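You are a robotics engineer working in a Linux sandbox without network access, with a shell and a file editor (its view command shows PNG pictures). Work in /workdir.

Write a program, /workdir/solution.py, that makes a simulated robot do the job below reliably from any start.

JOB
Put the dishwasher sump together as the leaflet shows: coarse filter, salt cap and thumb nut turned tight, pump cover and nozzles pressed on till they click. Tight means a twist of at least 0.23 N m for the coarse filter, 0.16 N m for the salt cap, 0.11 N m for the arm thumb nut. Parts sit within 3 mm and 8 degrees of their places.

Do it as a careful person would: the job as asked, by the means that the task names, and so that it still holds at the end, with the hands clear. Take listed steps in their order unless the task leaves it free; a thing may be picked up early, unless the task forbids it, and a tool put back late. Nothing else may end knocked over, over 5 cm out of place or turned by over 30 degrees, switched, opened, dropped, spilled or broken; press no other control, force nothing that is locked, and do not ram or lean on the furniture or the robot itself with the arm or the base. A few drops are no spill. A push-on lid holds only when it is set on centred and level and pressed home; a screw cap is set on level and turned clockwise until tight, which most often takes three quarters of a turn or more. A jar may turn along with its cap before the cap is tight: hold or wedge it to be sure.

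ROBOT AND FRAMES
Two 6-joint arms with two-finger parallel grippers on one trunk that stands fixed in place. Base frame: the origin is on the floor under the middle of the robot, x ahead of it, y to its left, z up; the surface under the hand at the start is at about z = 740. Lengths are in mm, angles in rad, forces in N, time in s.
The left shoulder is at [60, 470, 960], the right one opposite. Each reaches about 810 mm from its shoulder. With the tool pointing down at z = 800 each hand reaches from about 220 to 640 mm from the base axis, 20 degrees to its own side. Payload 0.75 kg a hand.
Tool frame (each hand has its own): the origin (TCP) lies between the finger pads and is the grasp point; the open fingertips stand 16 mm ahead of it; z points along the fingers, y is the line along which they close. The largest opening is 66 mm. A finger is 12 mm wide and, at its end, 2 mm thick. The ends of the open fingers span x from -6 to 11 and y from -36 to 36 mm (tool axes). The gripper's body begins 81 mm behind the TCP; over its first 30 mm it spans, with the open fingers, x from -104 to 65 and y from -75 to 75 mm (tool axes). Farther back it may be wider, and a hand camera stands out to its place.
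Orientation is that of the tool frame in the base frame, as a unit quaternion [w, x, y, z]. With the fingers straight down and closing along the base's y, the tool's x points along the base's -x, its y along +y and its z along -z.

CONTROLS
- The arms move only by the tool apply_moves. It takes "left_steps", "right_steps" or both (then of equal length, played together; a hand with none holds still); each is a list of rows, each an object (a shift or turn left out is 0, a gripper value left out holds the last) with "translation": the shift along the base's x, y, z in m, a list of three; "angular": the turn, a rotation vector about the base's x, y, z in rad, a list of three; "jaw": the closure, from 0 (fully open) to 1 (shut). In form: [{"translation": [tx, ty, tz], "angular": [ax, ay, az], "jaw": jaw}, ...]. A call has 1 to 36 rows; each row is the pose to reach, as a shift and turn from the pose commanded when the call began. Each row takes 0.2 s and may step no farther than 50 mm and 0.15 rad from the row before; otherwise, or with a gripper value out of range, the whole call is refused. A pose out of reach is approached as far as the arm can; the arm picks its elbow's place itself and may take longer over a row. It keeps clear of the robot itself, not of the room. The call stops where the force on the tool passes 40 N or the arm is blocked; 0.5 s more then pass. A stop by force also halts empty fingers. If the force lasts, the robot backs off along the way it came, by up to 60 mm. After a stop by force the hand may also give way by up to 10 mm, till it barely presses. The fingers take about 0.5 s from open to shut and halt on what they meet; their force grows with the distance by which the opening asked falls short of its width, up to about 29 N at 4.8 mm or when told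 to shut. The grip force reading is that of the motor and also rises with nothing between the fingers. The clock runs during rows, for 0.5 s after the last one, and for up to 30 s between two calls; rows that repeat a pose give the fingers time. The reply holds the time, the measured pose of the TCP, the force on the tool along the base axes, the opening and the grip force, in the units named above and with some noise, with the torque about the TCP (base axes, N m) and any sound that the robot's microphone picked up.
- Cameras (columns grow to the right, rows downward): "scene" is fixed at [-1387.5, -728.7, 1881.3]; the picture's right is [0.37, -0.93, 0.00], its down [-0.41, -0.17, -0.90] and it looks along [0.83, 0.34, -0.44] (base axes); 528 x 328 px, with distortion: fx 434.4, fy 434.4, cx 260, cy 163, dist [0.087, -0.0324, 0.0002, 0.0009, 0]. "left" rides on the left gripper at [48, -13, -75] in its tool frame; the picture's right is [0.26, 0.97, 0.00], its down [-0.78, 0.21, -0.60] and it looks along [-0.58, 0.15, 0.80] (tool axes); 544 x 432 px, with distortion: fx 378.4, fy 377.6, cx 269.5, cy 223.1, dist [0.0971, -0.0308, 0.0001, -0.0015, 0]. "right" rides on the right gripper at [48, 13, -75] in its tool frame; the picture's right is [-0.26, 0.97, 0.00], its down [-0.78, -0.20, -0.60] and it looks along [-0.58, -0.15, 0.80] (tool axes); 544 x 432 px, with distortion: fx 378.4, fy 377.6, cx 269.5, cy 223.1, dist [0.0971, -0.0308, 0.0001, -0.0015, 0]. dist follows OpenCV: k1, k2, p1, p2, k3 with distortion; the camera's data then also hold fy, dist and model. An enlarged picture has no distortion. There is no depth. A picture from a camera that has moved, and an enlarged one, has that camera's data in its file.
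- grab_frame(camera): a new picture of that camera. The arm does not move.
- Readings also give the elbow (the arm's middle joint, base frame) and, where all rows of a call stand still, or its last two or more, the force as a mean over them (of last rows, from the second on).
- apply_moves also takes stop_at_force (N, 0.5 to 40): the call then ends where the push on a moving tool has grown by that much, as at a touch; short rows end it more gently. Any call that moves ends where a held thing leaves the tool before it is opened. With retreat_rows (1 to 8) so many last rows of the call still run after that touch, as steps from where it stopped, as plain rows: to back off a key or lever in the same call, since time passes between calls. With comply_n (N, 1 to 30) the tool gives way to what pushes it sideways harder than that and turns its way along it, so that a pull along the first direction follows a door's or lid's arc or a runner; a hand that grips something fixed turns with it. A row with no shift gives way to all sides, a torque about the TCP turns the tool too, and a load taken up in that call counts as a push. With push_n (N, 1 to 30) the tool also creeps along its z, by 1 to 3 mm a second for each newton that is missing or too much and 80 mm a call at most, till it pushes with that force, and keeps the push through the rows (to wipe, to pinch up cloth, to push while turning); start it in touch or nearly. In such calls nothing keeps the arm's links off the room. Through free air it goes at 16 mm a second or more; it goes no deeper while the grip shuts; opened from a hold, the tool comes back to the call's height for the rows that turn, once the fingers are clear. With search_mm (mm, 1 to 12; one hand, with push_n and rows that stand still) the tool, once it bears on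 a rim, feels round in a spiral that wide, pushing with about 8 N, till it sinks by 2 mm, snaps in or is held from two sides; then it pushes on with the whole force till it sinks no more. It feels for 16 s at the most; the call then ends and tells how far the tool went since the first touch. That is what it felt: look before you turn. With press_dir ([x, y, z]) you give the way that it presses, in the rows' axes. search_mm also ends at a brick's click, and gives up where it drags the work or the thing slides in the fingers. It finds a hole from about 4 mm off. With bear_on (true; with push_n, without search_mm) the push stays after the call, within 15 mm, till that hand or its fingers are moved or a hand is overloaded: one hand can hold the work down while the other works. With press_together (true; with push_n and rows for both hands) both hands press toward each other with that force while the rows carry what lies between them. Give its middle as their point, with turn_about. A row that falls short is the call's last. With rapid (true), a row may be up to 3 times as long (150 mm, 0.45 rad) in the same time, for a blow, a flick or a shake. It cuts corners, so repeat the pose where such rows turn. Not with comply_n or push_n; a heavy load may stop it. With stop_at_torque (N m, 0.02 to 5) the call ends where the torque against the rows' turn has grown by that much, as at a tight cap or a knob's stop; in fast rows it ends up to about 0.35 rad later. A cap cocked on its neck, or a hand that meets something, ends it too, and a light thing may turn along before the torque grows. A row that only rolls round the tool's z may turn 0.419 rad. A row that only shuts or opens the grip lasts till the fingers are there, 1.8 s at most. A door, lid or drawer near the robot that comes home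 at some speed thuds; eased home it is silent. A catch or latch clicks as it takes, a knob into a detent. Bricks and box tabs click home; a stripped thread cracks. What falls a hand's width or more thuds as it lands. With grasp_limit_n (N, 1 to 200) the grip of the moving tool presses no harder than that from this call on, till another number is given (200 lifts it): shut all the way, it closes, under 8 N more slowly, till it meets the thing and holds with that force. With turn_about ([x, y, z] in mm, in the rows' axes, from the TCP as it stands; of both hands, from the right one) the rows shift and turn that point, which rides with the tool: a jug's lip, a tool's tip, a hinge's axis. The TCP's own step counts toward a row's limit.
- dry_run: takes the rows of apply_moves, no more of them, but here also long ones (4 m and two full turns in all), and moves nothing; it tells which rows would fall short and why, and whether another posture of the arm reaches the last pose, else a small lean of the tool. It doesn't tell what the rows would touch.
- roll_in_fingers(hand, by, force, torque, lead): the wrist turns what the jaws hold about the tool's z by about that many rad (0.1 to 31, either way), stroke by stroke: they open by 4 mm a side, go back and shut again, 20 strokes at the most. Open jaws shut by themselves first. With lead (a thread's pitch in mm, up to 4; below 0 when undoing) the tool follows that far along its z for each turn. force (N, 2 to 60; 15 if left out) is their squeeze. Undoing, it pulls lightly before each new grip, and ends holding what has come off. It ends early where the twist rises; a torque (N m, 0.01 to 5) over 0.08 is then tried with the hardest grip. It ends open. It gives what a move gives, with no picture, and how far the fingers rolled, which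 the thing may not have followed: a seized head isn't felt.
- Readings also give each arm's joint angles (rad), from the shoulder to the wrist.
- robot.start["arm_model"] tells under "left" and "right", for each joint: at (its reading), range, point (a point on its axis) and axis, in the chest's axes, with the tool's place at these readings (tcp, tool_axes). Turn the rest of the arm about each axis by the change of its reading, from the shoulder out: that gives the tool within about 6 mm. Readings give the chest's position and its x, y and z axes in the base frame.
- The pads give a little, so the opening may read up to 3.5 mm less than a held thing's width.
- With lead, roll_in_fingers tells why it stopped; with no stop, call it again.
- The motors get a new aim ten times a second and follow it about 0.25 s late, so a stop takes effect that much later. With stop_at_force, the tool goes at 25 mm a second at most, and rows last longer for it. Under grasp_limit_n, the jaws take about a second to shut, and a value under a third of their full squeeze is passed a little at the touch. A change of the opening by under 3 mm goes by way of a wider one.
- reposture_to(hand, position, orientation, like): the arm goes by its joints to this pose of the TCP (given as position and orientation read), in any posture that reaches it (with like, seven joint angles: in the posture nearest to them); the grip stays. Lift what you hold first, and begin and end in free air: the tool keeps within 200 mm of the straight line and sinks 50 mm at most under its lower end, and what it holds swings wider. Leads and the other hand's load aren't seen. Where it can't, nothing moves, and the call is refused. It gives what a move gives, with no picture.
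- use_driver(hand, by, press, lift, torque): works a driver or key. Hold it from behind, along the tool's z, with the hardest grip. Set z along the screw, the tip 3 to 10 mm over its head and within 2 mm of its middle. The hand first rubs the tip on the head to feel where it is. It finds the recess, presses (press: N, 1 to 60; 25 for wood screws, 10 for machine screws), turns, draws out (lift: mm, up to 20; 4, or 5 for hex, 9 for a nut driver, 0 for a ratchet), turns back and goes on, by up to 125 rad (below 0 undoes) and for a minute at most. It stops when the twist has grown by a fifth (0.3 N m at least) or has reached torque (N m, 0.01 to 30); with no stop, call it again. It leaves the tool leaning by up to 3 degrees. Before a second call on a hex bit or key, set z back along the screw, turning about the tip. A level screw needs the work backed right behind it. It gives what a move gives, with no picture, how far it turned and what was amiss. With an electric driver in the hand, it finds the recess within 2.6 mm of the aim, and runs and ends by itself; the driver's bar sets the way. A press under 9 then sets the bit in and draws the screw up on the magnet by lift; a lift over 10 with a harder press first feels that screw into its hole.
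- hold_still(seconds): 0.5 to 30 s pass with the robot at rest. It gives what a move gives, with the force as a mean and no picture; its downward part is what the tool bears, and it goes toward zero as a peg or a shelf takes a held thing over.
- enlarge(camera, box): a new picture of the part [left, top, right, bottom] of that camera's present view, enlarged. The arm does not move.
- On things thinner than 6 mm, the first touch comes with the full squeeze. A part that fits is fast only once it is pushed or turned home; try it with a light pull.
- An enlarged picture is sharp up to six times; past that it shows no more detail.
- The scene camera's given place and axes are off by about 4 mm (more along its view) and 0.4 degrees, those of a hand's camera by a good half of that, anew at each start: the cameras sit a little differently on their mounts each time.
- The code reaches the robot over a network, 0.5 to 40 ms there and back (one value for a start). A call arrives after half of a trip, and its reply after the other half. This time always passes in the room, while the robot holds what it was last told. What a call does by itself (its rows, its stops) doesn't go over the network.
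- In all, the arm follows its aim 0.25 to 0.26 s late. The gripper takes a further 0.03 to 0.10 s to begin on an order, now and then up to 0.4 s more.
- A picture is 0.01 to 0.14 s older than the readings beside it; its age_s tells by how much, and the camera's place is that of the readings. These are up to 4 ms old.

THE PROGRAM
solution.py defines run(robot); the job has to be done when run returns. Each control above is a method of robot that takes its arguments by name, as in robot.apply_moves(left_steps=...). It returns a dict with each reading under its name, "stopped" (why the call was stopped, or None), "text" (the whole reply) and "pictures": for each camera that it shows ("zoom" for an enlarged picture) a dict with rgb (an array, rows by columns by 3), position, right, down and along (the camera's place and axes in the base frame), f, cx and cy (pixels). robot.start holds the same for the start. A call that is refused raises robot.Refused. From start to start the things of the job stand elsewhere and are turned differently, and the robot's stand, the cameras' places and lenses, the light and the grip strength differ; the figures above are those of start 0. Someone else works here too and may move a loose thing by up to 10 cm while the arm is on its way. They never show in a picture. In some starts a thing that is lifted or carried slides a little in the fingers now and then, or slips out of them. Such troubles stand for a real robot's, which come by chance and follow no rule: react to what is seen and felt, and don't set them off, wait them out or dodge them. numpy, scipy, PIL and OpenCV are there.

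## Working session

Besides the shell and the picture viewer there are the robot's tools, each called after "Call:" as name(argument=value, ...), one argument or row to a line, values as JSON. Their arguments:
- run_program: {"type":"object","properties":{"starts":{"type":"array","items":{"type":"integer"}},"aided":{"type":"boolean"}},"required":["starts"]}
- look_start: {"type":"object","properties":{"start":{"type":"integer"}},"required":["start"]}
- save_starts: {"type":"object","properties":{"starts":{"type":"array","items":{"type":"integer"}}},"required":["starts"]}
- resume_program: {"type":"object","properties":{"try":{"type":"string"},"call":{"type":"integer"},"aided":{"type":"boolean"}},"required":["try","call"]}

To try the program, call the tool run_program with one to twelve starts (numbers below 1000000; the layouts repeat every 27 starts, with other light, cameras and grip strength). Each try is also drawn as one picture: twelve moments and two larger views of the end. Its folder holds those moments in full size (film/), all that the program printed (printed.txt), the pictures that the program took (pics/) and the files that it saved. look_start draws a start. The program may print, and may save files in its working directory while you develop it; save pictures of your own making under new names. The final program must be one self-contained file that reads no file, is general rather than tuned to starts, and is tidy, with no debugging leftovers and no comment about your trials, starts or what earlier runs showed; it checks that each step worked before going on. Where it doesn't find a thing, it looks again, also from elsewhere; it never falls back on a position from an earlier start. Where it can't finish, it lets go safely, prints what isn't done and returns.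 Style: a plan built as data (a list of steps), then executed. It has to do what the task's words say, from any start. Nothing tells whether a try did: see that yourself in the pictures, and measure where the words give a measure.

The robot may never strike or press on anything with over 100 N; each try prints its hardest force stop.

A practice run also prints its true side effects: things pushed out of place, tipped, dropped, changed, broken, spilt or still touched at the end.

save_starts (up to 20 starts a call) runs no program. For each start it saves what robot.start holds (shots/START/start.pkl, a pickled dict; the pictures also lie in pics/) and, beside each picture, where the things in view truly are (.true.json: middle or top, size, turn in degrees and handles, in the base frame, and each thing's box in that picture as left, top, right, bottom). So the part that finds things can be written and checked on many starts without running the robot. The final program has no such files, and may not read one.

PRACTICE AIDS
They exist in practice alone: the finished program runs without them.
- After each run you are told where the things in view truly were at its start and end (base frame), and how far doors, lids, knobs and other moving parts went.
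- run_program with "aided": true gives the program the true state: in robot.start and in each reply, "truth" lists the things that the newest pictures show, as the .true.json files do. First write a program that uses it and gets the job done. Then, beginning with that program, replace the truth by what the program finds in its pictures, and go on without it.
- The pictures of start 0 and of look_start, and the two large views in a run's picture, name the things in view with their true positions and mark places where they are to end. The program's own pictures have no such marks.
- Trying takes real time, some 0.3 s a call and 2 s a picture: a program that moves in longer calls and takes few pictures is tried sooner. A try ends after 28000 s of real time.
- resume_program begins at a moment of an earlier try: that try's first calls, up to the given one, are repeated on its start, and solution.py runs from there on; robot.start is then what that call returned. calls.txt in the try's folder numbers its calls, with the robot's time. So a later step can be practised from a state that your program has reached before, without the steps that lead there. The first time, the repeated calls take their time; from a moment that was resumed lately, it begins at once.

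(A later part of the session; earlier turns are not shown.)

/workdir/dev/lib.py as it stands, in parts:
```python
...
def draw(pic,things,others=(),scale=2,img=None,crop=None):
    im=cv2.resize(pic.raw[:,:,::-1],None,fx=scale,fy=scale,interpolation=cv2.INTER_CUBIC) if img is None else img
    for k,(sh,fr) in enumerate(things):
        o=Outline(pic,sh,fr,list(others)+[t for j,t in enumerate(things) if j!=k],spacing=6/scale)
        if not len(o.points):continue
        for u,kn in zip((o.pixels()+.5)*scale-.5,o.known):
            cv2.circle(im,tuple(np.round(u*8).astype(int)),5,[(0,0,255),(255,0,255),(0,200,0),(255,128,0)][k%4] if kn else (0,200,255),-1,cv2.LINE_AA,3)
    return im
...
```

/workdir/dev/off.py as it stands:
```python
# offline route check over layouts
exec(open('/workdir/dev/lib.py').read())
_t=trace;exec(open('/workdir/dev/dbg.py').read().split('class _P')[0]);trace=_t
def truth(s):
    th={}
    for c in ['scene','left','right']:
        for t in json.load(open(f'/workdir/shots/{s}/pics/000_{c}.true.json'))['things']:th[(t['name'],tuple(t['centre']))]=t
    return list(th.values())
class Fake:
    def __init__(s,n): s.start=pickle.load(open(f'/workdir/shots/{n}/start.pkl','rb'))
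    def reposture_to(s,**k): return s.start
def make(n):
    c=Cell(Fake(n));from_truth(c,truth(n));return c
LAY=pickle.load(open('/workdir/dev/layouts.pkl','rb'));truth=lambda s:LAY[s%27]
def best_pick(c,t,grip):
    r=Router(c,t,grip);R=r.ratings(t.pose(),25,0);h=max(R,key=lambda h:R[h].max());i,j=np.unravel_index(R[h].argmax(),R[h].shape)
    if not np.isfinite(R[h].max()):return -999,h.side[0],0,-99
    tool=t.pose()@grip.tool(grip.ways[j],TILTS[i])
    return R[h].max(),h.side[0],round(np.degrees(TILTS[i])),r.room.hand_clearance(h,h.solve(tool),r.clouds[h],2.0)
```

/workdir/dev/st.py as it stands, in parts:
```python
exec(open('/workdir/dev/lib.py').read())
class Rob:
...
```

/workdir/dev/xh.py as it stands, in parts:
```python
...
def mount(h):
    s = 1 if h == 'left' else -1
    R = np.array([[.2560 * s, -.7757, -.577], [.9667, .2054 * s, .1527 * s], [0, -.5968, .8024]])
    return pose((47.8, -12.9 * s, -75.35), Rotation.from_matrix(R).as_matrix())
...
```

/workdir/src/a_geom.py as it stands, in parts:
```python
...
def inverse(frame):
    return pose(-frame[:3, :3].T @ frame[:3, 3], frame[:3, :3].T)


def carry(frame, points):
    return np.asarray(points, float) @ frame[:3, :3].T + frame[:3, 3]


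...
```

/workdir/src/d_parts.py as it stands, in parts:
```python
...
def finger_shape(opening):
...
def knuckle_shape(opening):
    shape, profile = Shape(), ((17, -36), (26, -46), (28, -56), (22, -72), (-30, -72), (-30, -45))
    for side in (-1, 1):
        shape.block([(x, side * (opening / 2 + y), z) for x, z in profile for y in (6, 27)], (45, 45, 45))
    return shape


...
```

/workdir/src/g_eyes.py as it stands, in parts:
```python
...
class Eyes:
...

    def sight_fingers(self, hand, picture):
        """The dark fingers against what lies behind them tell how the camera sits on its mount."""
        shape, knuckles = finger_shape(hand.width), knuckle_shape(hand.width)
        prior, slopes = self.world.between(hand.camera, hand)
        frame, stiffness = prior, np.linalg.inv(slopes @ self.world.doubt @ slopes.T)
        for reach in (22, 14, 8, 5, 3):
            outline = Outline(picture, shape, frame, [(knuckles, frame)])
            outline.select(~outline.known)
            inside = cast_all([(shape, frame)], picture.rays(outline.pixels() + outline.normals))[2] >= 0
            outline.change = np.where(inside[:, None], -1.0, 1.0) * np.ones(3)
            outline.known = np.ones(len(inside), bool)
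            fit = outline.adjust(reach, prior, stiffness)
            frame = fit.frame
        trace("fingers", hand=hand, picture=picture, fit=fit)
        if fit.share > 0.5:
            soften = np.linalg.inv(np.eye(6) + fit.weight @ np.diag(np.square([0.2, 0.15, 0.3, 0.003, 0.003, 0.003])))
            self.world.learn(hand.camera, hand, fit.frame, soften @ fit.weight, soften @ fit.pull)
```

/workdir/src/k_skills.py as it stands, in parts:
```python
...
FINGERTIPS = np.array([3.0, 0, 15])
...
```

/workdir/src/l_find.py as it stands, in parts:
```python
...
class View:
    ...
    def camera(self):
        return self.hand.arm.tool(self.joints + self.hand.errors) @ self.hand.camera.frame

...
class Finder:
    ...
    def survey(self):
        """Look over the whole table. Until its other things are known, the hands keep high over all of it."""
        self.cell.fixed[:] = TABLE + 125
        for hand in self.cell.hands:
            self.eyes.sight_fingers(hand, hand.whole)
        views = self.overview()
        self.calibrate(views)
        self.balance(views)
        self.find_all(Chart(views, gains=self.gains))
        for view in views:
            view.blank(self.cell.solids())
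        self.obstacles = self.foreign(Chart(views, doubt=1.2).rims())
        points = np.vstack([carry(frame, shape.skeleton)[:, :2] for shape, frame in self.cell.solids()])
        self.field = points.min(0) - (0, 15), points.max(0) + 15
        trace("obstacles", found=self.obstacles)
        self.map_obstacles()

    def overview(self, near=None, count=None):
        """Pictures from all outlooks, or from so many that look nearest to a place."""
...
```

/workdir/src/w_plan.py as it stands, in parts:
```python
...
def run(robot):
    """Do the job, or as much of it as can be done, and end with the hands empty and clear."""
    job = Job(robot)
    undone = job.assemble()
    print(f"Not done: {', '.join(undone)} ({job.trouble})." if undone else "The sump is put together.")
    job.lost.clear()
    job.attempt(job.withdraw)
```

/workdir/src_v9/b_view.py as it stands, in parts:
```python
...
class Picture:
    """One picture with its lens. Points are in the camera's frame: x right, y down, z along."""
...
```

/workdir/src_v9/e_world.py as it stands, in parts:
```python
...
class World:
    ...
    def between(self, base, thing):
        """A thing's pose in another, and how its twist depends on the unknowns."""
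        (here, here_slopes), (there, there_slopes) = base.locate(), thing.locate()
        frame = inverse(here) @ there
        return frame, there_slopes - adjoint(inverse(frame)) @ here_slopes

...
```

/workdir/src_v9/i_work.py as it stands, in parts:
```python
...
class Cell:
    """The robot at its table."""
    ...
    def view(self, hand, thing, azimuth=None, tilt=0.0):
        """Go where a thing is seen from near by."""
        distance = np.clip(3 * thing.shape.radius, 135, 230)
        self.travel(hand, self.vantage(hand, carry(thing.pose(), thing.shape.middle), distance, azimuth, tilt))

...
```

```bash
cd /workdir && cat src/b_view.py; cat src/e_world.py; cat dev/resurvey.py
```

```text
# ---------------------------------------------------------------- pictures and edge fitting

class Picture:
    """One picture with its lens. Points are in the camera's frame: x right, y down, z along."""

    def __init__(self, data):
        self.raw = np.asarray(data["rgb"], np.uint8)
        self.size = np.array(self.raw.shape[1::-1])
        self.focal = np.array([data["f"], data.get("fy", data["f"])], float)
        self.centre = np.array([data["cx"], data["cy"]], float) - 0.5
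        self.lens = np.array(data.get("dist", np.zeros(5)), float)
        axes = np.array([data["right"], data["down"], data["along"]], float).T
        self.read = pose(data["position"], Rotation.from_matrix(axes).as_matrix())

    @lru_cache(maxsize=3)
    def smooth(self, blur):
        return cv2.GaussianBlur(self.raw.astype(np.float32), (0, 0), blur)

    def project(self, points):
        depth = np.maximum(points[..., 2], 1.0)
        x, y = np.clip(points[..., 0] / depth, -1.3, 1.3), np.clip(points[..., 1] / depth, -1.3, 1.3)
        k1, k2, p1, p2, k3 = self.lens
        r2 = x * x + y * y
        gain = 1 + r2 * (k1 + r2 * (k2 + r2 * k3))
        bent = (x * gain + 2 * p1 * x * y + p2 * (r2 + 2 * x * x), y * gain + p1 * (r2 + 2 * y * y) + 2 * p2 * x * y)
        return np.stack(bent, -1) * self.focal + self.centre

    def rays(self, pixels):
        flat = ((np.asarray(pixels, float) - self.centre) / self.focal).reshape(-1, 1, 2)
        flat = cv2.undistortPoints(flat, np.eye(3), self.lens)[:, 0]
        return np.c_[flat, np.ones(len(flat))]

    def holds(self, pixels, margin=3):
        return ((pixels > margin) & (pixels < self.size - 1 - margin)).all(-1)

    def sample(self, pixels, blur=0.7):
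        grid = np.asarray(pixels, np.float32).reshape(len(pixels), -1, 2)
        values = cv2.remap(self.smooth(blur), grid, None, cv2.INTER_LINEAR, borderMode=cv2.BORDER_REPLICATE)
        return values.reshape(*np.shape(pixels)[:-1], 3)


def cast_all(things, rays):
    """Depth, colour and index of what each ray meets first among (shape, pose in the camera) pairs."""
    depth, colour, index = np.full(len(rays), np.inf), np.zeros((len(rays), 3)), np.full(len(rays), -1)
    for k, (shape, frame) in enumerate(things):
        hit, paint = shape.cast(inverse(frame)[:3, 3], rays @ frame[:3, :3])
        nearer = hit < depth
        depth[nearer], colour[nearer], index[nearer] = hit[nearer], paint[nearer], k
    return depth, colour, index


@dataclass
class Fit:
    frame: np.ndarray       # the shape's pose in the camera
    weight: np.ndarray      # what the edges tell about its six twists (inverse covariance)
    pull: np.ndarray        # which way they would still move it (weight times twist)
    share: float            # the share of the expected edges that were found
    count: int              # how many were expected


class Outline:
    """The edges of a shape that a picture should show, each with the change of colour across it."""

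    def __init__(self, picture, shape, frame, others=(), spacing=4.0, clear=2.0):
        self.picture, self.frame = picture, frame
        self.step = spacing * np.linalg.norm(frame[:3, 3]) / picture.focal[0]
        points, tangents = shape.edges(inverse(frame)[:3, 3], self.step)
        seen = carry(frame, points)
        self.index = np.flatnonzero(picture.holds(picture.project(seen)) & (seen[:, 2] > 20))
        points, tangents, seen = points[self.index], tangents[self.index], seen[self.index]
        along = unit(picture.project(carry(frame, points + 0.1 * tangents)) - picture.project(seen))
        self.points, self.normals = points, along[:, ::-1] * (-1, 1)
        self.change, self.known = np.zeros((len(points), 3)), np.zeros(len(points), bool)
        if not len(points):
            return
        rays = seen / seen[:, 2:]
        aside = np.c_[self.normals / picture.focal, np.zeros(len(rays))]
        things = [(shape, frame), *others]
        depth, colour, index = (value.reshape(3, len(rays), *value.shape[1:]) for value in
                                cast_all(things, np.vstack([rays, rays - 0.4 * aside, rays + 0.4 * aside])))
        self.change, self.known = colour[2] - colour[1], (index[1:] >= 0).all(0)
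        keep = (depth[0] > seen[:, 2] - 0.6) & (index[1:] == 0).any(0)
        keep &= ~self.known | (np.linalg.norm(self.change, axis=1) > 18)
        if others:
            wide = cast_all(others, np.vstack([rays - clear * aside, rays + clear * aside]))[0].reshape(2, -1)
            keep &= wide.min(0) > seen[:, 2] - 0.6
        self.select(keep)

    def select(self, keep):
        for name in ("points", "normals", "change", "known", "index"):
            setattr(self, name, getattr(self, name)[keep])
        return self

    def pixels(self, frame=None):
        return self.picture.project(carry(self.frame if frame is None else frame, self.points))

    def slopes(self):
        """How far each edge moves across itself (pixels) for each of the shape's six twists."""
        base, steps = self.pixels(), np.diag([0.01] * 3 + [1e-4] * 3)
        return np.stack([((self.pixels(self.frame @ nudge(step)) - base) * self.normals).sum(1) / step.sum()
                         for step in steps], 1)

    def strength(self, gradient):
        """How well these colour gradients (edges x places x 3) suit each edge."""
        signed = (gradient * unit(self.change)[:, None]).sum(2)
        return np.where(self.known[:, None], signed, np.linalg.norm(gradient, axis=2))

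    def crossings(self, reach):
        """The strength of the edges found across each expected one, and how far off they lie."""
        offsets = np.arange(-reach - 2, reach + 3.0)
        along = self.normals[:, ::-1] * (-1, 1)
        grid = self.pixels()[:, None] + self.normals[:, None] * offsets[:, None]
        profile = sum(self.picture.sample(grid + k * along[:, None]) for k in (-1.5, 0, 1.5)) / 3
        strength = self.strength((profile[:, 2:] - profile[:, :-2]) / 2)
        before, here, after = strength[:, :-2], strength[:, 1:-1], strength[:, 2:]
        peak = (here > before) & (here >= after) & (here > 2.0)
        fine = 0.5 * (before - after) / np.minimum(before - 2 * here + after, -1e-6)
        return np.where(peak, here, 0.0), offsets[2:-2] + np.where(peak, fine, 0.0)

    def best_shift(self, reach):
        """The shift of the whole outline in the picture (pixels) that suits best."""
        steps = np.arange(-reach, reach + 1, max(1.5, reach / 18))
        shifts = np.stack(np.meshgrid(steps, steps), -1).reshape(-1, 2)
        grid = self.pixels()[:, None] + shifts
        across = 1.2 * self.normals[:, None]
        strength = self.strength(self.picture.sample(grid + across, 1.2) - self.picture.sample(grid - across, 1.2))
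        return shifts[np.tanh(strength / 16).sum(0).argmax()]

    def adjust(self, reach, prior, stiffness):
        """Move the shape to the edges found within reach (pixels), held toward a prior pose by that stiffness."""
        slopes, (strength, offsets) = self.slopes(), self.crossings(reach)
        drift, twist, rows = twist_of(inverse(prior) @ self.frame), np.zeros(6), np.arange(len(slopes))
        for slack in np.geomspace(reach * 0.7, max(0.8, reach / 5), 6):
            merits = np.tanh(strength / 10) * np.exp(-0.5 * ((offsets - (slopes @ twist)[:, None]) / slack) ** 2)
            found, merit = offsets[rows, merits.argmax(1)], merits.max(1)
            weight, pull = slopes.T @ (slopes * merit[:, None]), slopes.T @ (merit * found)
            twist = np.linalg.solve(weight + stiffness, pull - stiffness @ drift)
        share = np.mean((np.abs(found - slopes @ twist) < 1.2 + self.picture.focal[0] / 2000) & (merit > 0.12))
        return Fit(self.frame @ nudge(twist), weight, pull - weight @ twist, float(share), len(found))


def fit_from(picture, shape, frame, prior, stiffness, blur, others):
    """Fit a shape's edges, beginning at a pose that may be off by the blur (pixels)."""
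    fit = Fit(prior, np.zeros((6, 6)), np.zeros(6), 0.0, 0)
    for stage, reach in enumerate((14, 8, 5, 3)[int(blur < 9) + int(blur < 2):]):
        outline = Outline(picture, shape, frame, others)
        if stage == 0 and blur > 3.5 and len(outline.points) >= 8:
            slopes, across = outline.slopes(), outline.normals @ outline.best_shift(min(3 * blur, 90))
            frame = frame @ nudge(np.linalg.solve(slopes.T @ slopes + stiffness, slopes.T @ across))
            outline = Outline(picture, shape, frame, others)
        if len(outline.points) < 8:
            break
        fit = outline.adjust(reach, prior, stiffness)
        frame = fit.frame
    return fit


def fit_shape(picture, shape, prior, doubt, others=()):
    """Fit a shape's edges to a picture, given its expected pose and the covariance of its six twists."""
    best, outline = Fit(prior, np.zeros((6, 6)), np.zeros(6), 0.0, 0), Outline(picture, shape, prior, others)
    if len(outline.points) < 8:
        return best
    root = np.linalg.cholesky(doubt)
    moves = outline.slopes() @ root
    blur = np.quantile(np.linalg.norm(moves, axis=1), 0.8)
    bends = moves - outline.normals @ np.linalg.lstsq(outline.normals, moves, rcond=None)[0]
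    _, sizes, modes = np.linalg.svd(bends / math.sqrt(len(bends)), full_matrices=False)
    starts = [(prior, min(blur, 3))] + [(prior, blur)] * int(blur > 3)
    starts += [(prior @ nudge(way * root @ mode), blur) for mode in modes[sizes > 1.5] for way in (-1.5, 1.5)]
    for frame, reach in starts:
        fit = fit_from(picture, shape, frame, prior, np.linalg.inv(doubt), reach, others)
        if fit.count and (not best.count or fit.share > best.share + 0.05 + 4 / fit.count):
            best = fit
        if best.share > 0.8:
            break
    return best

# ---------------------------------------------------------------- what is known, and how well (a Kalman filter)

def adjoint(frame):
    """Turns a twist given in a frame into the same twist in that frame's parent."""
    axes = frame[:3, :3]
    return np.block([[axes, np.cross(np.eye(3), frame[:3, 3]) @ axes], [np.zeros((3, 3)), axes]])


def covariance(spread, about):
    """The covariance of twists that spread so far along and round the axes of a frame."""
    return adjoint(about) @ np.diag(np.square(spread)) @ adjoint(about).T


class World:
    """The joint errors of both arms and the poses of all things, with their common covariance."""

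    def __init__(self):
        self.members, self.doubt = [], np.zeros((0, 0))

    def admit(self, member, spread):
        """Take in a member with six unknowns, and tell where they stand among all."""
        self.members.append(member)
        self.doubt = np.pad(self.doubt, (0, 6))
        slots = slice(len(self.doubt) - 6, len(self.doubt))
        self.loosen(slots, spread)
        return slots

    def loosen(self, slots, spread, about=np.eye(4)):
        self.doubt[slots, slots] += covariance(spread, about)

    def between(self, base, thing):
        """A thing's pose in another, and how its twist depends on the unknowns."""
        (here, here_slopes), (there, there_slopes) = base.locate(), thing.locate()
        frame = inverse(here) @ there
        return frame, there_slopes - adjoint(inverse(frame)) @ here_slopes

    def learn(self, base, thing, frame, weight, pull=np.zeros(6)):
        """Take in a measure of a thing's pose in another; the weight is its inverse covariance."""
        change = np.zeros(len(self.doubt))
        for _ in range(3):
            expected, slopes = self.between(base, thing)
            gain = self.doubt @ slopes.T @ np.linalg.inv(np.eye(6) + weight @ slopes @ self.doubt @ slopes.T)
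            step = gain @ (weight @ (twist_of(inverse(expected) @ frame) + slopes @ change) + pull) - change
            for member in self.members:
                member.correct(step[member.slots])
            change += step
        self.doubt -= gain @ weight @ slopes @ self.doubt
        self.doubt = (self.doubt + self.doubt.T) / 2


class Thing:
    """Something with a pose in its parent: the room (None), a hand or another thing."""

    def __init__(self, world, name, parent, frame, spread):
        self.world, self.name, self.parent, self.frame = world, name, parent, frame
        self.slots = world.admit(self, spread)

    @property
    def shape(self):
        return SHAPES[self.name]

    def locate(self):
        if self.parent is None:
            frame, slopes = self.frame, np.zeros((6, len(self.world.doubt)))
        else:
            frame, slopes = self.parent.locate()
            frame, slopes = frame @ self.frame, adjoint(inverse(self.frame)) @ slopes
        slopes[:, self.slots] += np.eye(6)
        return frame, slopes

    def pose(self):
        return self.frame if self.parent is None else self.parent.pose() @ self.frame

    def correct(self, twist):
        self.frame = self.frame @ nudge(twist)

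    def loosen(self, spread, about=np.eye(4)):
        self.world.loosen(self.slots, spread, about)

    def hand_to(self, parent):
        """From now on it rides with another parent."""
        frame, slopes = self.world.between(parent, self)
        mapping = np.eye(len(self.world.doubt))
        mapping[self.slots] = slopes
        self.parent, self.frame, self.world.doubt = parent, frame, mapping @ self.world.doubt @ mapping.T

    def put(self, parent, frame, spread, about=np.eye(4)):
        """Forget where it was: it is about here."""
        self.parent, self.frame = parent, frame
        self.world.doubt[self.slots], self.world.doubt[:, self.slots] = 0, 0
        self.loosen(spread, about)
# resurvey.py RUN START : the survey, replayed from a try's pictures
exec(open('/workdir/dev/dry.py').read().split("if __name__")[0])
def resurvey(run, n, quiet=False):
    files = sorted((f for f in glob.glob(f'/workdir/runs/{run}_start{n}/pics/*.png') if not f.split('/')[-1].startswith('000')), key=lambda f: int(f.split('/')[-1].split('_')[0]))
    def look(s, box=None):
        f = files.pop(0); assert (box is None and f.endswith(s.side + '.png')) or (box is not None and 'zoom' in f) or 'zoom' in f, (f, box)
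        d = json.load(open(f[:-3] + 'json')); d['rgb'] = cv2.imread(f)[:, :, ::-1]; p = Picture(d)
        if box is None: s.whole = p
        s.joints = s.arm.solve(p.read @ inverse(s.mount)); return p
    def travel(s, hand, tool, rest=3): hand.joints = hand.solve(tool)
    Hand.look, Cell.travel = look, travel
    def tr(tag, **k):
        if tag == 'candidate' and not quiet: print(k['thing'].name, k['at'], round(k['share'], 2), round(k['gap'], 2))
        if tag == 'obstacles': print(n, [(*np.round(m).astype(int).tolist(), int(r), int(h)) for m, r, h in k['found']])
    globals()['trace'] = tr
    job = Job(Fake(n)); job.finder.survey(); return job
class P(pickle.Pickler):
    def persistent_id(s, o):
        if isinstance(o, Fake): return 'robot'
        if isinstance(o, type) and o.__module__ == Cell.__module__: return o.__name__
if __name__ == '__main__':
    for n in sys.argv[2:]:
        job = resurvey(sys.argv[1], int(n), len(sys.argv) > 3)
        with open(f'/workdir/runs/{sys.argv[1]}_start{n}/state_0.pkl', 'wb') as f: P(f, 2).dump((job, 0))
```

```bash
cd /workdir && sed -n 1,112p src/l_find.py; sed -n 260,355p src/l_find.py; sed -n 1,30p src/a_geom.py; ls runs | tail -70 | tr '\n' ' '; nproc
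```

```text
# ---------------------------------------------------------------- finding things in pictures from above

@dataclass(frozen=True)
class Look:
    """How a thing shows from above."""

    colour: tuple
    period: float = 0.1         # the turn after which it looks the same
    heights: tuple = (0,)       # at which its foot may stand
    lowest: float = 0.0         # edges below this height are too faint to count

    def crests(self, shape, attitude):
        points, ways = shape.crests(attitude)
        clear = (points[:, 2] - attitude[2, 3] > self.lowest - 0.1) | lying(attitude)
        return points[clear], ways[clear]


LOOKS = {
    "sump": Look(GREY, 2 * math.pi),
    "spray arm": Look((198, 196, 193), math.pi),
    "flat screen": Look((148, 143, 133), 2 * math.pi),
    "seal": Look((67, 59, 50), heights=(9, 0)),
    "coarse filter": Look((65, 146, 146), math.pi),
    "salt cap": Look((98, 166, 99)),
    "fine filter": Look((247, 238, 228)),
    "pump cover": Look((255, 248, 233)),
    "bearing ring": Look((223, 90, 83)),
    "blue nozzle": Look((86, 116, 176)),
    "orange nozzle": Look((236, 138, 63)),
    "thumb nut": Look((108, 107, 106)),
    "impeller": Look((245, 228, 187), lowest=20),
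}

# Where the left camera stands, and the point of the table that it looks at. The right one mirrors it.
OUTLOOKS = [((330, 170, 1130), (500, 20)), ((290, 40, 1100), (340, 30)), ((370, 110, 1110), (280, 130)),
            ((320, 220, 1200), (385, 310)), ((260, 300, 1110), (340, 250)), ((390, 330, 1120), (270, 300)),
            ((320, 420, 1200), (385, 310)), ((320, 520, 1200), (385, 310)), ((330, 500, 1110), (330, 340)),
            ((440, 490, 1110), (480, 300)), ((560, 400, 1110), (620, 280)), ((420, 240, 1140), (520, 380)),
            ((560, 130, 1110), (640, 40)), ((480, 300, 1060), (560, 20))]


class View:
    """A picture of a hand, kept with the joints at which it was taken."""

    def __init__(self, hand, picture):
        self.hand, self.picture, self.joints, self.width = hand, picture, hand.joints, hand.width
        self.matrix = np.r_[np.c_[np.diag(picture.focal), picture.centre], [UP]]

    @cached_property
    def straight(self):
        return cv2.undistort(self.picture.smooth(0.7), self.matrix, self.picture.lens).round().astype(np.uint8)

    @cached_property
    def clear(self):
        """Where the undistorted picture shows neither the fingers nor its border."""
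        with self.recalled() as hand:
            clear = np.isinf(self.depths(Eyes.fingers(hand))) & self.straight.any(2)
        return cv2.erode(clear.astype(np.uint8), np.ones((11, 11)), borderValue=0)

    def depths(self, things, step=4):
        """The depth of these things (shape, pose in the camera) at each pixel of the undistorted picture."""
        width, height = self.picture.size
        pixels = np.mgrid[:height:step, :width:step][::-1].reshape(2, -1).T + (step - 1) / 2
        depth = cast_all(things, np.c_[(pixels - self.picture.centre) / self.picture.focal, np.ones(len(pixels))])[0]
        return cv2.resize(depth.reshape(-(-height // step), -1), (int(width), int(height)),
                          interpolation=cv2.INTER_NEAREST)

    def blank(self, solids):
        """Leave these solids out of the view."""
        seen = inverse(self.camera())
        covered = np.isfinite(self.depths([(shape, seen @ frame) for shape, frame in solids]))
        self.clear = self.clear * (1 - cv2.dilate(covered.astype(np.uint8), np.ones((9, 9))))

    def camera(self):
        return self.hand.arm.tool(self.joints + self.hand.errors) @ self.hand.camera.frame

    @contextmanager
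    def recalled(self):
        """The hand, as it stood for this picture."""
        hand, now = self.hand, (self.hand.joints, self.hand.width)
        hand.joints, hand.width = self.joints, self.width
        yield hand
        hand.joints, hand.width = now

    def homography(self, height):
        """From the (column, row) of the map of the table, at a height over it, to the picture."""
        cells = np.array([[0, Room.CELL, Room.CORNER[0]], [Room.CELL, 0, Room.CORNER[1]],
                          [0, 0, TABLE + height], [0, 0, 1]])
        return self.matrix @ inverse(self.camera())[:3] @ cells

    def plan(self, image, height):
        """An image as large as the picture, laid onto the level plane at a height over the table."""
        flags = cv2.INTER_LINEAR | cv2.WARP_INVERSE_MAP
        return cv2.warpPerspective(image.astype(np.float32), self.homography(height), Room.SIZE[::-1], flags=flags)


def colour_gap(seen, expected):
    """How far a colour is from the expected one, in spreads; brightness counts less than hue."""
    seen, expected = np.log(np.add(seen, 16)), np.log(np.add(expected, 16))
    hue = expected - expected.mean()
    return math.hypot((seen - expected).mean() / 0.3,
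                      np.linalg.norm(seen - seen.mean() - hue) / (0.09 + 0.25 * np.linalg.norm(hue)))


def correlate(field, points, ways):
    """For each cell, how well the edges of a field suit these points round it, whose edges face these ways."""
    cells = np.round(points[:, :2] / Room.CELL).astype(int)
    reach, angles = int(abs(cells).max()), 2 * np.arctan2(ways[:, 1], ways[:, 0])
    kernel = np.zeros((2 * reach + 1, 2 * reach + 1, 2), np.float32)
    np.add.at(kernel, tuple(cells.T + reach), np.c_[np.cos(angles), np.sin(angles)])
    return cv2.matchTemplate(cv2.copyMakeBorder(field, *[reach] * 4, cv2.BORDER_CONSTANT), kernel, cv2.TM_CCORR)
    def find(self, thing, candidates, enough):
        """Look from near by at the likeliest places of a thing, and take the best. Tell whether it was seen there."""
        best, lead = None, 0
        for score, frame in candidates:
            if enough > 0.62 or score < 0.7 * lead:
                break
            share, frame, view = self.examine(thing, frame)
            if share > enough:
                best, enough, lead = (frame, view), share, max(lead, score)
        if best is None:
            return False
        frame, view = best
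        self.stand(thing, frame, 3)
        with view.recalled() as hand:
            self.eyes.sight(hand, view.picture, thing)
            if thing.name == "seal" and abs(frame[2, 3] - TABLE - 9) < 1:
                self.stand(self.rest, shifted(thing.pose(), -9 * UP), 1)
                self.eyes.sight_spun(hand, view.picture, self.rest)
        return True

    def examine(self, thing, frame):
        """The share of a thing's edges seen at a pose (none if the colour there is wrong), that pose and the view.
        A thing that lies on its side may have rolled in any way."""
        look, hand, options = LOOKS[thing.name], self.cell.nearest(self.stand(thing, frame, 3)), []
        self.cell.view(hand, thing)
        picture = self.eyes.zoom(hand, thing)
        for roll in np.arange(0, look.period if lying(frame) else 0.1, 0.3):
            rolled = self.stand(thing, frame @ pose(yaw=roll), 3).pose()
            options.append((self.eyes.measure(hand, picture, thing), rolled))
        self.eyes.forget(thing)
        fit, frame = max(options, key=lambda option: option[0].share)
        points, ways = look.crests(thing.shape, pose(axes=frame[:3, :3]))
        inner = carry(fit.frame, (points + 1.8 * ways) @ frame[:3, :3])
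        gap = colour_gap(np.median(picture.sample(picture.project(inner)), 0) * self.gains[hand], look.colour)
        trace("candidate", thing=thing, at=frame[:3, 3], up=frame[2, 2], share=fit.share, count=fit.count, gap=gap)
        return fit.share * (gap < 3 and fit.count >= 12), frame, View(hand, picture)

    def seek(self, thing, near=None, perches=()):
        """Look anew for a missing thing, which may have fallen: at these poses, round the place where it was,
        and then everywhere."""
        if thing in self.eyes.things and (thing is self.sump or thing.parent is not self.eyes.table):
            hand = self.cell.nearest(thing)
            seen = self.cell.inspect(hand, self.sump, 3 * NUDGED)
            if seen and (thing is self.sump or self.cell.inspect(hand, thing, NUDGED)):
                return
        self.eyes.forget(thing)
        if self.find(thing, [(1, frame) for frame in perches], 0.6):
            return
        self.cell.fixed[:] = TABLE + 125
        leans, heights = {0, LEANS.get(thing.name, 0)}, [*LOOKS[thing.name].heights, *range(46, 90, 7)]
        for count, tries, enough in ((7, 5, 0.55), (None, 8, 0.48))[near is None:]:
            chart = Chart(self.overview(near, count), gains=self.gains)
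            if self.find(thing, self.candidates(thing, chart, leans, heights)[:tries], enough):
                self.obstacles = self.foreign(self.obstacles)
                return self.map_obstacles()
        raise Trouble(f"the {thing.name} is not to be found")

    def anchor(self, view):
        """Search one view for the sump, and take it in. Tell whether it was there."""
        shape, seen = self.sump.shape, inverse(view.camera())
        for _, frame in Chart([view], 2).matches("sump")[:2]:
            doubt = covariance([3, 3, 9, 0.05, 0.05, 0.05], pose(shape.middle))
            with view.recalled() as hand:
                fit = fit_shape(view.picture, shape, seen @ frame, doubt, self.eyes.fingers(hand))
                trace("anchor", share=fit.share, count=fit.count)
                if fit.share > 0.62 and fit.count > 150:
                    if self.sump not in self.eyes.things:
                        self.stand(self.sump, frame, 40)
                    self.eyes.accept(hand, view.picture, self.sump, fit, np.zeros(6))
                    return True
        return False

    def calibrate(self, views):
        """The sump, seen from many sides, tells how far each arm's joints are off."""
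        views = list(views)
        for hand in self.cell.hands:
            first = next((view for view in views if view.hand is hand and self.anchor(view)), None)
            if first is None:
                raise Trouble(f"the {hand.side} hand doesn't see the sump")
            views.remove(first)
        for least in (300, 200, 120, 60):
            for view in list(views):
                with view.recalled() as hand:
                    fit = self.eyes.measure(hand, view.picture, self.sump)
                    if fit.count > least and fit.share > 0.62:
                        self.eyes.accept(hand, view.picture, self.sump, fit, np.zeros(6))
                        views.remove(view)
        trace("calibrated", left=len(views))

    def balance(self, views):
        """The grey of the sump tells how each camera renders colours."""
        top = self.sump.shape.relief
        deck = Room.cells(carry(self.sump.pose(), top[abs(top[:, 2] - DECK) < 0.1]))
        for hand in self.cell.hands:
            colours = Chart([view for view in views if view.hand is hand]).layer(DECK)[1][deck]
            self.gains[hand] = np.float32(GREY / np.median(colours[colours.min(1) > 0], 0))
"""Put the dishwasher sump together as its leaflet shows.

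The hand cameras first look the table over and find the sump, its parts and what else stands there. Models of their
shapes are fitted to the edges in each picture, and one filter keeps their poses and the errors of both arms. Then the
steps of PLAN, at the end of this file, are carried out in order. Each part is taken, measured in the fingers, set on
its seat and pressed or turned home, and checked by sight, feel or sound. What has moved or fallen is looked for anew.

Lengths are in mm, angles in rad.
"""
import itertools
import math
from contextlib import contextmanager
from dataclasses import dataclass, replace
from functools import cache, cached_property, lru_cache
from operator import attrgetter

import cv2
import numpy as np
from scipy.ndimage import maximum_filter
from scipy.spatial import ConvexHull
from scipy.spatial.transform import Rotation

# ---------------------------------------------------------------- poses (4 x 4, mm)

UP = np.array([0.0, 0.0, 1.0])


def turn(vector):
    return cv2.Rodrigues(np.asarray(vector, float))[0]

035_start231 035_start232 035_start233 035_start234 035_start236 035_start241 036_start278 036_start292 037_start226 038_start226 039_start299 039_start304 039_start312 039_start313 039_start316 039_start317 039_start318 039_start319 039_start320 039_start321 039_start322 039_start323 040_start1 040_start12 040_start18 040_start324 040_start327 040_start329 040_start334 040_start337 040_start341 040_start344 040_start4 040_start8 041_start325 041_start328 041_start330 041_start332 041_start333 041_start335 041_start336 041_start338 041_start340 041_start342 041_start347 041_start371 042_start500 042_start501 042_start502 042_start503 042_start504 042_start505 042_start506 042_start507 042_start508 042_start509 042_start510 042_start511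 044_start512 044_start513 044_start514 044_start515 044_start516 044_start517 044_start518 044_start519 044_start520 044_start521 044_start522 044_start523 2
```

```bash
cd /workdir && cat dev/dry.py | head -50; ls shots | tr '\n' ' '; cat runs/044_start515/pics/006_left.json; cat dev/clean.py
```

```text
exec(open('/workdir/dev/off.py').read().split('def best_pick')[0])
Fake.Refused=type('R',(Exception,),{})
OBS=pickle.load(open('/workdir/dev/obs.pkl','rb'))
def setup(n,dx=0,dy=0):
    job=Job(Fake(n));from_truth(job.cell,truth(n));f=job.finder
    for t in job.eyes.things:t.frame=shifted(t.frame,np.array([dx,dy,0.]))
    for t in job.eyes.named('seal'):f.stand(f.rest,shifted(t.pose(),-9*UP),1)
    f.obstacles=[(np.array([x+dx,y+dy]),r,h) for x,y,r,h in OBS[n%27]]
    points=np.vstack([carry(frame, shape.skeleton)[:, :2] for shape, frame in job.cell.solids()]);f.field=points.min(0)-(0,15),points.max(0)+15
    f.map_obstacles();return job
def dry(a):
    n,dx,dy=(*map(int,a.split(',')),0,0)[:3]
    out=[];t0=time.process_time()
    def trace_(tag,**k):
        if tag=='prospect':out.append(f"P{k['now']:.0f}+{k['gain']:.0f}{'' if k['shift'] is None else k['shift'][:2].round()}{k['hindering'] or ''}")
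        if tag=='route' and (k['leg'].merit<-24 or k['leg'].spots):out.append(f"{k['thing'].name[:3]}{k['leg'].merit:.0f}{'>'*len(k['leg'].spots)}{'*' if k['leg'].grip.cost else ''}")
        if tag=='way':out.append(f"WAY({k['hindering']}{k['merit']:.0f})")
        if tag=='room':out.append(f"ROOM({k['thing'].name[:3]}:{k['other'].name[:3]})")
        if tag=='TROUBLE':out.append('!!'+k['what'][-160:])
    globals()['trace']=trace_
    job=setup(n,dx,dy);S=job.skills;table=job.eyes.table
    def take(thing,leg):S.thing=thing
    def set_down(hand,spot):S.thing.frame=inverse(table.frame)@spot
    def drag(thing,leg,shift):thing.frame=shifted(thing.frame,shift);out.append(f'drag{leg.merit:.0f}')
    S.take,S.set_down,S.drag=take,set_down,drag
    job.attempt(job.draw_near,tries=3);out.append(f'{time.process_time()-t0:.0f}s');job.fetch();out.append('|')
    for step in PLAN:
        base,=job.eyes.named(step.base)
        try:thing,yaw=job.bring(step,base)
        except Exception as e:out.append('FAIL '+str(e));break
        thing.put(base,pose(step.seat,yaw=yaw),EXACT);job.fitted[step]=thing
        if step.twist:
            l=job.router(step.grip,thing).best_stroke(thing.pose())
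            if l is None or l.yaw>-1.2:out.append(f"STROKE({step.part[:4]}{l and round(l.yaw,1)})")
    return f"{a} {time.process_time()-t0:.0f}s "+' '.join(out)
if __name__=='__main__':
    from multiprocessing import Pool
    with Pool(os.cpu_count()) as p:
        for l in p.imap(dry,sys.argv[1:],1):print(l,flush=True)
0 1 10 11 12 13 14 15 16 17 18 19 2 20 21 22 23 24 25 26 27 28 29 3 30 31 32 33 34 35 36 37 38 39 4 40 41 42 43 44 45 46 47 48 49 5 50 500 501 502 503 504 505 506 507 508 509 51 510 511 52 53 54 58 59 6 60 63 64 68 7 72 73 75 77 78 8 9 {"position": [326.4, 169.6, 1140.0], "right": [0.5669, 0.8217, -0.0585], "down": [0.6387, -0.3937, 0.6611], "along": [0.5202, -0.4122, -0.748], "f": 378.4, "cx": 269.5, "cy": 223.1, "fy": 377.6, "dist": [0.0971, -0.0308, 0.0001, -0.0015, 0], "model": "radial", "age_s": 0.126}import ast, glob, re, collections
src = ''.join(open(p).read() for p in sorted(glob.glob('/workdir/src/[a-w]_*.py')))
def is_trace(n): return isinstance(n, ast.Expr) and isinstance(n.value, ast.Call) and getattr(n.value.func, 'id', '') == 'trace'
tree = ast.parse(src); drop = {k for n in ast.walk(tree) if is_trace(n) for k in range(n.lineno, n.end_lineno + 1)}
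out = ''.join(l for k, l in enumerate(src.splitlines(True), 1) if k not in drop)
out = re.sub(r'\n+(# -{20})', r'\n\n\n\1', out)
class Strip(ast.NodeTransformer):
    def visit_Expr(s, n): return None if is_trace(n) else n
assert ast.dump(Strip().visit(tree)) == ast.dump(ast.parse(out))
open('/workdir/solution.py', 'w').write(out)
t = ast.parse(out); uses = collections.Counter()
for n in ast.walk(t):
    if isinstance(n, ast.Name) and isinstance(n.ctx, ast.Load): uses[n.id] += 1
    if isinstance(n, ast.Attribute) and isinstance(n.ctx, ast.Load): uses[n.attr] += 1
for n in ast.walk(t):
    if isinstance(n, (ast.FunctionDef, ast.ClassDef)) and not uses[n.name] and not n.name.startswith('__'): print('unused def', n.name)
    if isinstance(n, ast.Attribute) and isinstance(n.ctx, ast.Store) and not uses[n.attr]: print('unused attr', n.attr)
    if isinstance(n, ast.alias) and not uses[n.asname or n.name]: print('unused import', n.name)
    if isinstance(n, ast.Name) and isinstance(n.ctx, ast.Store) and not uses[n.id] and n.id != '_': print('unused name', n.id)
    if isinstance(n, ast.FunctionDef):
        loads = {m.id for m in ast.walk(n) if isinstance(m, ast.Name) and isinstance(m.ctx, ast.Load)}
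        names = {m.id for m in ast.walk(n) if isinstance(m, ast.Name) and isinstance(m.ctx, ast.Store)} | {a.arg for a in n.args.args}
        if names - loads - {'_', 'self', 'cls'}: print('unused in', n.name, names - loads - {'_', 'self', 'cls'})
import builtins
known = set(dir(builtins)) | {n.id for n in ast.walk(t) if isinstance(n, ast.Name) and isinstance(n.ctx, ast.Store)} | {n.name for n in ast.walk(t) if isinstance(n, (ast.FunctionDef, ast.ClassDef, ast.ExceptHandler))} | {n.arg for n in ast.walk(t) if isinstance(n, ast.arg)} | {n.asname or n.name for n in ast.walk(t) if isinstance(n, ast.alias)}
print('undefined', {n.id for n in ast.walk(t) if isinstance(n, ast.Name)} - known)
print('lines', out.count('\n'), 'longest', max(map(len, out.split('\n'))), 'over 125:', sum(len(l) > 125 for l in out.split('\n')), 'over 120:', sum(len(l) > 120 for l in out.split('\n')))
```

```bash
cd /workdir && cp -r src dev/src_v2 && python3 - <<'E'
import re
def sub(path, old, new):
    s = open(path).read(); assert s.count(old) == 1, (path, old); open(path, 'w').write(s.replace(old, new))
sub('src/a_geom.py', 'from contextlib import contextmanager\n', 'from contextlib import contextmanager\nfrom copy import copy\n')
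sub('src/b_view.py', '''    @lru_cache(maxsize=3)
    def smooth''', '''    def showing(self, image):
        """A picture through the same lens that shows this image."""
        other = copy(self)
        other.raw = np.asarray(image, np.uint8)
        return other

    @lru_cache(maxsize=3)
    def smooth''')
sub('src/g_eyes.py', '''    def sight_fingers(self, hand, picture):
        """The dark fingers against what lies behind them tell how the camera sits on its mount."""
        shape, knuckles = finger_shape(hand.width), knuckle_shape(hand.width)
        prior, slopes = self.world.between(hand.camera, hand)
        frame, stiffness = prior, np.linalg.inv(slopes @ self.world.doubt @ slopes.T)
        for reach in (22, 14, 8, 5, 3):
''', '''    def sight_fingers(self, hand, pictures):
        """The dark fingers tell how the camera sits on its mount. A blend of many pictures shows them against an
        even ground; they are first fitted to it in black and white, where their creases can't pass for their outline."""
        shape, knuckles = finger_shape(hand.width), knuckle_shape(hand.width)
        blend = pictures[0].showing(np.quantile([picture.raw for picture in pictures], 0.65, axis=0))
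        mask = cv2.threshold(blend.raw.max(2), 0, 255, cv2.THRESH_OTSU)[1]
        silhouette = blend.showing(np.dstack([mask] * 3))
        prior, slopes = self.world.between(hand.camera, hand)
        frame, stiffness = prior, np.linalg.inv(slopes @ self.world.doubt @ slopes.T)
        for picture, reach in zip([silhouette] * 4 + [blend], (36, 22, 12, 6, 3)):
''')
sub('src/l_find.py', '''        for hand in self.cell.hands:
            self.eyes.sight_fingers(hand, hand.whole)
        views = self.overview()
''', '''        views = self.overview()
        for hand in self.cell.hands:
            self.eyes.sight_fingers(hand, [view.picture for view in views if view.hand is hand])
''')
E
cat > dev/s3.py <<'E'
exec(open('/workdir/dev/lib.py').read())
cv2.setNumThreads(1)
old = {}; exec(open('/workdir/dev/src_v2/g_eyes.py').read(), globals().copy() | {}, old)
src_old = open('/workdir/dev/src_v2/g_eyes.py').read()
import textwrap
exec(textwrap.dedent(src_old[src_old.index('    def sight_fingers'):]).replace('sight_fingers', 'old_fingers'))
START = pickle.load(open('/workdir/shots/0/start.pkl', 'rb'))
class Rob:
    class Refused(Exception): pass
    start = START
    def reposture_to(s, **k): raise s.Refused()
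def load(f):
    d = json.load(open(f[:-3] + 'json')); d['rgb'] = cv2.imread(f)[:, :, ::-1]; return Picture(d)
LAST = {}
def trace(tag, **k): LAST.update(k)
def one(run):
    out = []
    for side in ('left', 'right'):
        fs = sorted(glob.glob(f'{run}/pics/*_{side}.png'), key=lambda f: int(f.split('/')[-1].split('_')[0]))[:15]
        if len(fs) < 15 or '/000_' not in fs[0]: return []
        pics = [load(f) for f in fs]; res = []
        for new in (0, 1):
            cell = Cell(Rob()); hand = cell.hands[side == 'right']; hand.width = 66.0
            t = time.process_time()
            cell.eyes.sight_fingers(hand, pics[1:]) if new else old_fingers(cell.eyes, hand, pics[0])
            tips = carry(hand.camera.frame @ inverse(hand.mount), FINGERTIPS) - FINGERTIPS
            res.append((LAST['fit'].share, hand.camera.frame, tips, time.process_time() - t))
        d = carry(res[0][1] @ inverse(res[1][1]), FINGERTIPS) - FINGERTIPS
        out.append((run.split('/')[-1], side, res[0][0], res[1][0], d, res[1][2], res[1][3], LAST['picture'].raw, res[1][1], pics[0].focal[0]))
        if side == 'left' or True:
            im = draw(LAST['picture'], [(finger_shape(66.0), inverse(res[1][1]))], scale=1); cv2.imwrite(f'/tmp/fi_{run.split("/")[-1]}_{side}.png', im)
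    return [o[:7] for o in out]
if __name__ == '__main__':
    from multiprocessing import Pool
    runs = [r for a in sys.argv[1:] for r in sorted(glob.glob('/workdir/runs/' + a))]
    with Pool(2) as p:
        for o in p.imap(one, runs):
            for r, side, s0, s1, d, tips, t in o: print(f'{r:14s} {side:5s} old {s0:.2f} new {s1:.2f} old-new {d} new-nominal {tips} {t:.1f}s', '<<<' * int(np.linalg.norm(d) > 1), flush=True)
E
time python3 dev/s3.py '041_*' '042_*' '044_*'
```

```text
041_start325   left  old 0.99 new 1.00 old-new [-0.01  0.   -0.  ] new-nominal [0.9  2.42 1.94] 0.2s 
041_start325   right old 0.96 new 1.00 old-new [-0.    0.    0.01] new-nominal [-0.9   2.04  0.11] 0.2s 
041_start328   left  old 0.95 new 1.00 old-new [ 0.02 -0.   -0.1 ] new-nominal [ 0.19 -0.19  0.73] 0.2s 
041_start328   right old 0.95 new 1.00 old-new [-0.01  0.01 -0.01] new-nominal [-2.94 -0.37  4.27] 0.2s 
041_start330   left  old 0.87 new 1.00 old-new [-2.27  3.16  7.11] new-nominal [ 1.66 -1.64 -3.37] 0.2s <<<
041_start330   right old 0.99 new 1.00 old-new [0.   0.01 0.01] new-nominal [-0.09 -0.22  0.45] 0.1s 
041_start332   left  old 0.95 new 1.00 old-new [ 0.02 -0.01 -0.03] new-nominal [1.12 1.37 0.11] 0.1s 
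041_start332   right old 0.93 new 1.00 old-new [ 0.01 -0.   -0.02] new-nominal [-1.81 -3.04  2.8 ] 0.1s 
041_start333   left  old 0.87 new 1.00 old-new [-0.01 -0.01 -0.04] new-nominal [-1.85  1.48  2.51] 0.1s 
041_start333   right old 0.97 new 1.00 old-new [-0.02  0.02  0.06] new-nominal [-1.77 -0.79 -0.73] 0.1s 
041_start335   left  old 0.97 new 1.00 old-new [ 0.01  0.   -0.03] new-nominal [ 3.24  0.98 -4.9 ] 0.2s 
041_start335   right old 0.96 new 1.00 old-new [ 0.03  0.   -0.04] new-nominal [ 0.73 -0.4  -3.16] 0.1s 
041_start336   left  old 0.97 new 1.00 old-new [-0.   -0.02 -0.01] new-nominal [-2.05  1.29  1.41] 0.2s 
041_start336   right old 0.99 new 1.00 old-new [0.01 0.01 0.03] new-nominal [-1.05  0.32  3.86] 0.1s 
041_start338   left  old 0.98 new 1.00 old-new [-0.01 -0.01 -0.03] new-nominal [ 0.88  2.02 -2.31] 0.2s 
041_start338   right old 0.98 new 1.00 old-new [ 0.01  0.02 -0.01] new-nominal [-1.01  0.31 -0.78] 0.1s 
041_start340   left  old 0.96 new 1.00 old-new [ 0.   -0.01  0.03] new-nominal [-2.31 -2.46 -2.97] 0.2s 
041_start340   right old 1.00 new 1.00 old-new [-0.01  0.01 -0.01] new-nominal [-3.46 -1.65  1.71] 0.1s 
041_start342   left  old 0.94 new 1.00 old-new [ 0.01 -0.   -0.06] new-nominal [-1.68  2.63  3.19] 0.2s 
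041_start342   right old 0.96 new 1.00 old-new [-0.01  0.02  0.01] new-nominal [-2.63 -0.97  0.62] 0.1s 
041_start347   left  old 0.96 new 1.00 old-new [ 0.   -0.   -0.06] new-nominal [-2.48  0.59  4.12] 0.1s 
041_start347   right old 0.97 new 1.00 old-new [ 0.01  0.02 -0.01] new-nominal [-0.72 -1.43  0.38] 0.1s 
041_start371   left  old 1.00 new 1.00 old-new [ 0.01 -0.01 -0.01] new-nominal [ 1.41 -1.2  -0.2 ] 0.1s 
041_start371   right old 1.00 new 1.00 old-new [0.01 0.02 0.04] new-nominal [ 3.41 -0.4   1.31] 0.1s 
042_start500   left  old 0.98 new 1.00 old-new [ 0.01 -0.03  0.  ] new-nominal [1.06 1.66 3.53] 0.1s 
042_start500   right old 0.99 new 1.00 old-new [-0.   -0.    0.01] new-nominal [ 0.38 -1.97  4.81] 0.1s 
042_start501   left  old 0.98 new 1.00 old-new [ 0.02 -0.01 -0.04] new-nominal [-2.02  1.29 -0.76] 0.1s 
042_start501   right old 0.97 new 1.00 old-new [-0.03  0.02  0.03] new-nominal [-0.84 -2.2  -1.21] 0.1s 
042_start502   left  old 0.97 new 1.00 old-new [ 0.01 -0.02  0.01] new-nominal [ 1.1  -0.68 -2.05] 0.2s 
042_start502   right old 0.99 new 1.00 old-new [-0.    0.01  0.01] new-nominal [ 1.25  1.04 -3.99] 0.1s 
042_start503   left  old 0.99 new 1.00 old-new [ 0.03 -0.03 -0.06] new-nominal [ 1.74 -0.17  4.01] 0.1s 
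042_start503   right old 0.98 new 1.00 old-new [ 0.01  0.   -0.01] new-nominal [-0.67 -1.77  3.8 ] 0.1s 
042_start504   left  old 0.98 new 1.00 old-new [ 0.   -0.   -0.03] new-nominal [-4.1   1.81  5.91] 0.1s 
042_start504   right old 0.96 new 1.00 old-new [-0.02  0.01  0.02] new-nominal [ 1.14 -0.39 -0.04] 0.1s 
042_start505   left  old 0.96 new 1.00 old-new [-0.01 -0.   -0.01] new-nominal [-0.53  1.56 -0.65] 0.1s 
042_start505   right old 0.98 new 1.00 old-new [0.   0.03 0.02] new-nominal [ 0.03  0.17 -1.04] 0.1s 
042_start506   left  old 0.94 new 1.00 old-new [-0.01 -0.   -0.02] new-nominal [-0.98 -0.03  0.49] 0.1s 
042_start506   right old 0.98 new 1.00 old-new [ 0.01 -0.   -0.03] new-nominal [ 0.38  2.63 -1.39] 0.1s 
042_start507   left  old 0.98 new 1.00 old-new [-0.01 -0.   -0.04] new-nominal [ 0.79 -0.03 -4.17] 0.1s 
042_start507   right old 1.00 new 1.00 old-new [ 0.02  0.   -0.04] new-nominal [ 0.69 -1.17 -1.76] 0.1s 
042_start508   left  old 0.96 new 1.00 old-new [ 0.   -0.   -0.01] new-nominal [-1.43  0.1  -1.32] 0.1s 
042_start508   right old 0.95 new 1.00 old-new [-0.02  0.    0.01] new-nominal [ 0.78 -2.04 -0.01] 0.1s 
042_start509   left  old 0.98 new 1.00 old-new [ 0.   -0.03 -0.  ] new-nominal [-2.36  1.64  1.69] 0.1s 
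042_start509   right old 0.99 new 1.00 old-new [-0.   -0.   -0.05] new-nominal [-1.42  1.55 -0.99] 0.1s 
042_start510   left  old 0.97 new 1.00 old-new [ 0.01 -0.03 -0.02] new-nominal [ 0.72 -0.61 -1.34] 0.1s 
042_start510   right old 1.00 new 1.00 old-new [-0.    0.01  0.  ] new-nominal [-5.34 -1.7   4.23] 0.1s 
042_start511   left  old 0.96 new 1.00 old-new [-0.01 -0.02 -0.02] new-nominal [ 0.13  1.16 -2.55] 0.1s 
042_start511   right old 0.98 new 1.00 old-new [ 0.01  0.01 -0.04] new-nominal [-2.44  1.42  0.58] 0.2s 
044_start512   left  old 0.98 new 1.00 old-new [-0.   -0.01 -0.01] new-nominal [ 0.65 -1.37 -0.02] 0.1s 
044_start512   right old 0.99 new 1.00 old-new [ 0.    0.01 -0.  ] new-nominal [-0.91 -0.72  0.47] 0.2s 
044_start513   left  old 0.97 new 1.00 old-new [-0.01 -0.02  0.02] new-nominal [ 1.69  0.51 -0.61] 0.1s 
044_start513   right old 0.96 new 1.00 old-new [-0.   -0.   -0.01] new-nominal [-0.55  0.84  2.21] 0.2s 
044_start514   left  old 0.98 new 1.00 old-new [ 0.01 -0.01 -0.07] new-nominal [-1.32  1.93  0.8 ] 0.1s 
044_start514   right old 0.98 new 1.00 old-new [-0.02  0.01  0.02] new-nominal [-0.1   0.37  3.09] 0.1s 
044_start515   left  old 0.96 new 1.00 old-new [-0.   -0.   -0.01] new-nominal [ 1.81 -1.18  1.57] 0.1s 
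044_start515   right old 0.97 new 1.00 old-new [0.   0.   0.01] new-nominal [-2.4  -0.91  2.28] 0.1s 
044_start516   left  old 0.98 new 1.00 old-new [-0.01 -0.01 -0.01] new-nominal [-1.28 -0.46 -1.36] 0.1s 
044_start516   right old 1.00 new 1.00 old-new [0.   0.   0.01] new-nominal [-1.49 -2.59 -0.5 ] 0.1s 
044_start517   left  old 1.00 new 1.00 old-new [ 0.   -0.02 -0.02] new-nominal [-2.3   2.37 -1.6 ] 0.1s 
044_start517   right old 0.94 new 1.00 old-new [ 0.06 -0.01 -0.16] new-nominal [ 0.97 -1.86 -0.84] 0.1s 
044_start518   left  old 0.97 new 1.00 old-new [-0.01 -0.03  0.  ] new-nominal [-2.01  0.41  0.54] 0.1s 
044_start518   right old 0.99 new 1.00 old-new [-0.01  0.01 -0.  ] new-nominal [-0.5   1.64  3.54] 0.1s 
044_start519   left  old 0.98 new 1.00 old-new [-0.01 -0.01  0.02] new-nominal [-0.13  0.32 -2.3 ] 0.2s 
044_start519   right old 0.99 new 1.00 old-new [ 0.01 -0.    0.01] new-nominal [-0.    0.12  1.06] 0.1s 
044_start520   left  old 1.00 new 1.00 old-new [-0.04  0.    0.11] new-nominal [ 0.86  0.59 -0.9 ] 0.1s 
044_start520   right old 0.97 new 1.00 old-new [ 0.02  0.01 -0.01] new-nominal [-3.54  0.42  1.33] 0.2s 
044_start521   left  old 0.98 new 1.00 old-new [-0.   -0.02 -0.03] new-nominal [-3.55 -0.66  1.94] 0.1s 
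044_start521   right old 0.97 new 1.00 old-new [-0.02  0.    0.  ] new-nominal [-1.02 -2.07  3.54] 0.2s 
044_start522   left  old 0.97 new 1.00 old-new [ 0.01 -0.   -0.04] new-nominal [-0.6  -0.09 -2.39] 0.1s 
044_start522   right old 0.95 new 1.00 old-new [-0.    0.   -0.02] new-nominal [ 1.86  1.04 -0.28] 0.1s 
044_start523   left  old 0.96 new 1.00 old-new [-0.01 -0.01  0.01] new-nominal [-0.84 -1.01 -2.74] 0.1s 
044_start523   right old 0.97 new 1.00 old-new [-0.02  0.    0.05] new-nominal [-0.12  0.03 -1.56] 0.2s 
real	0m13.620s
user	0m22.124s
sys	0m1.105s
```

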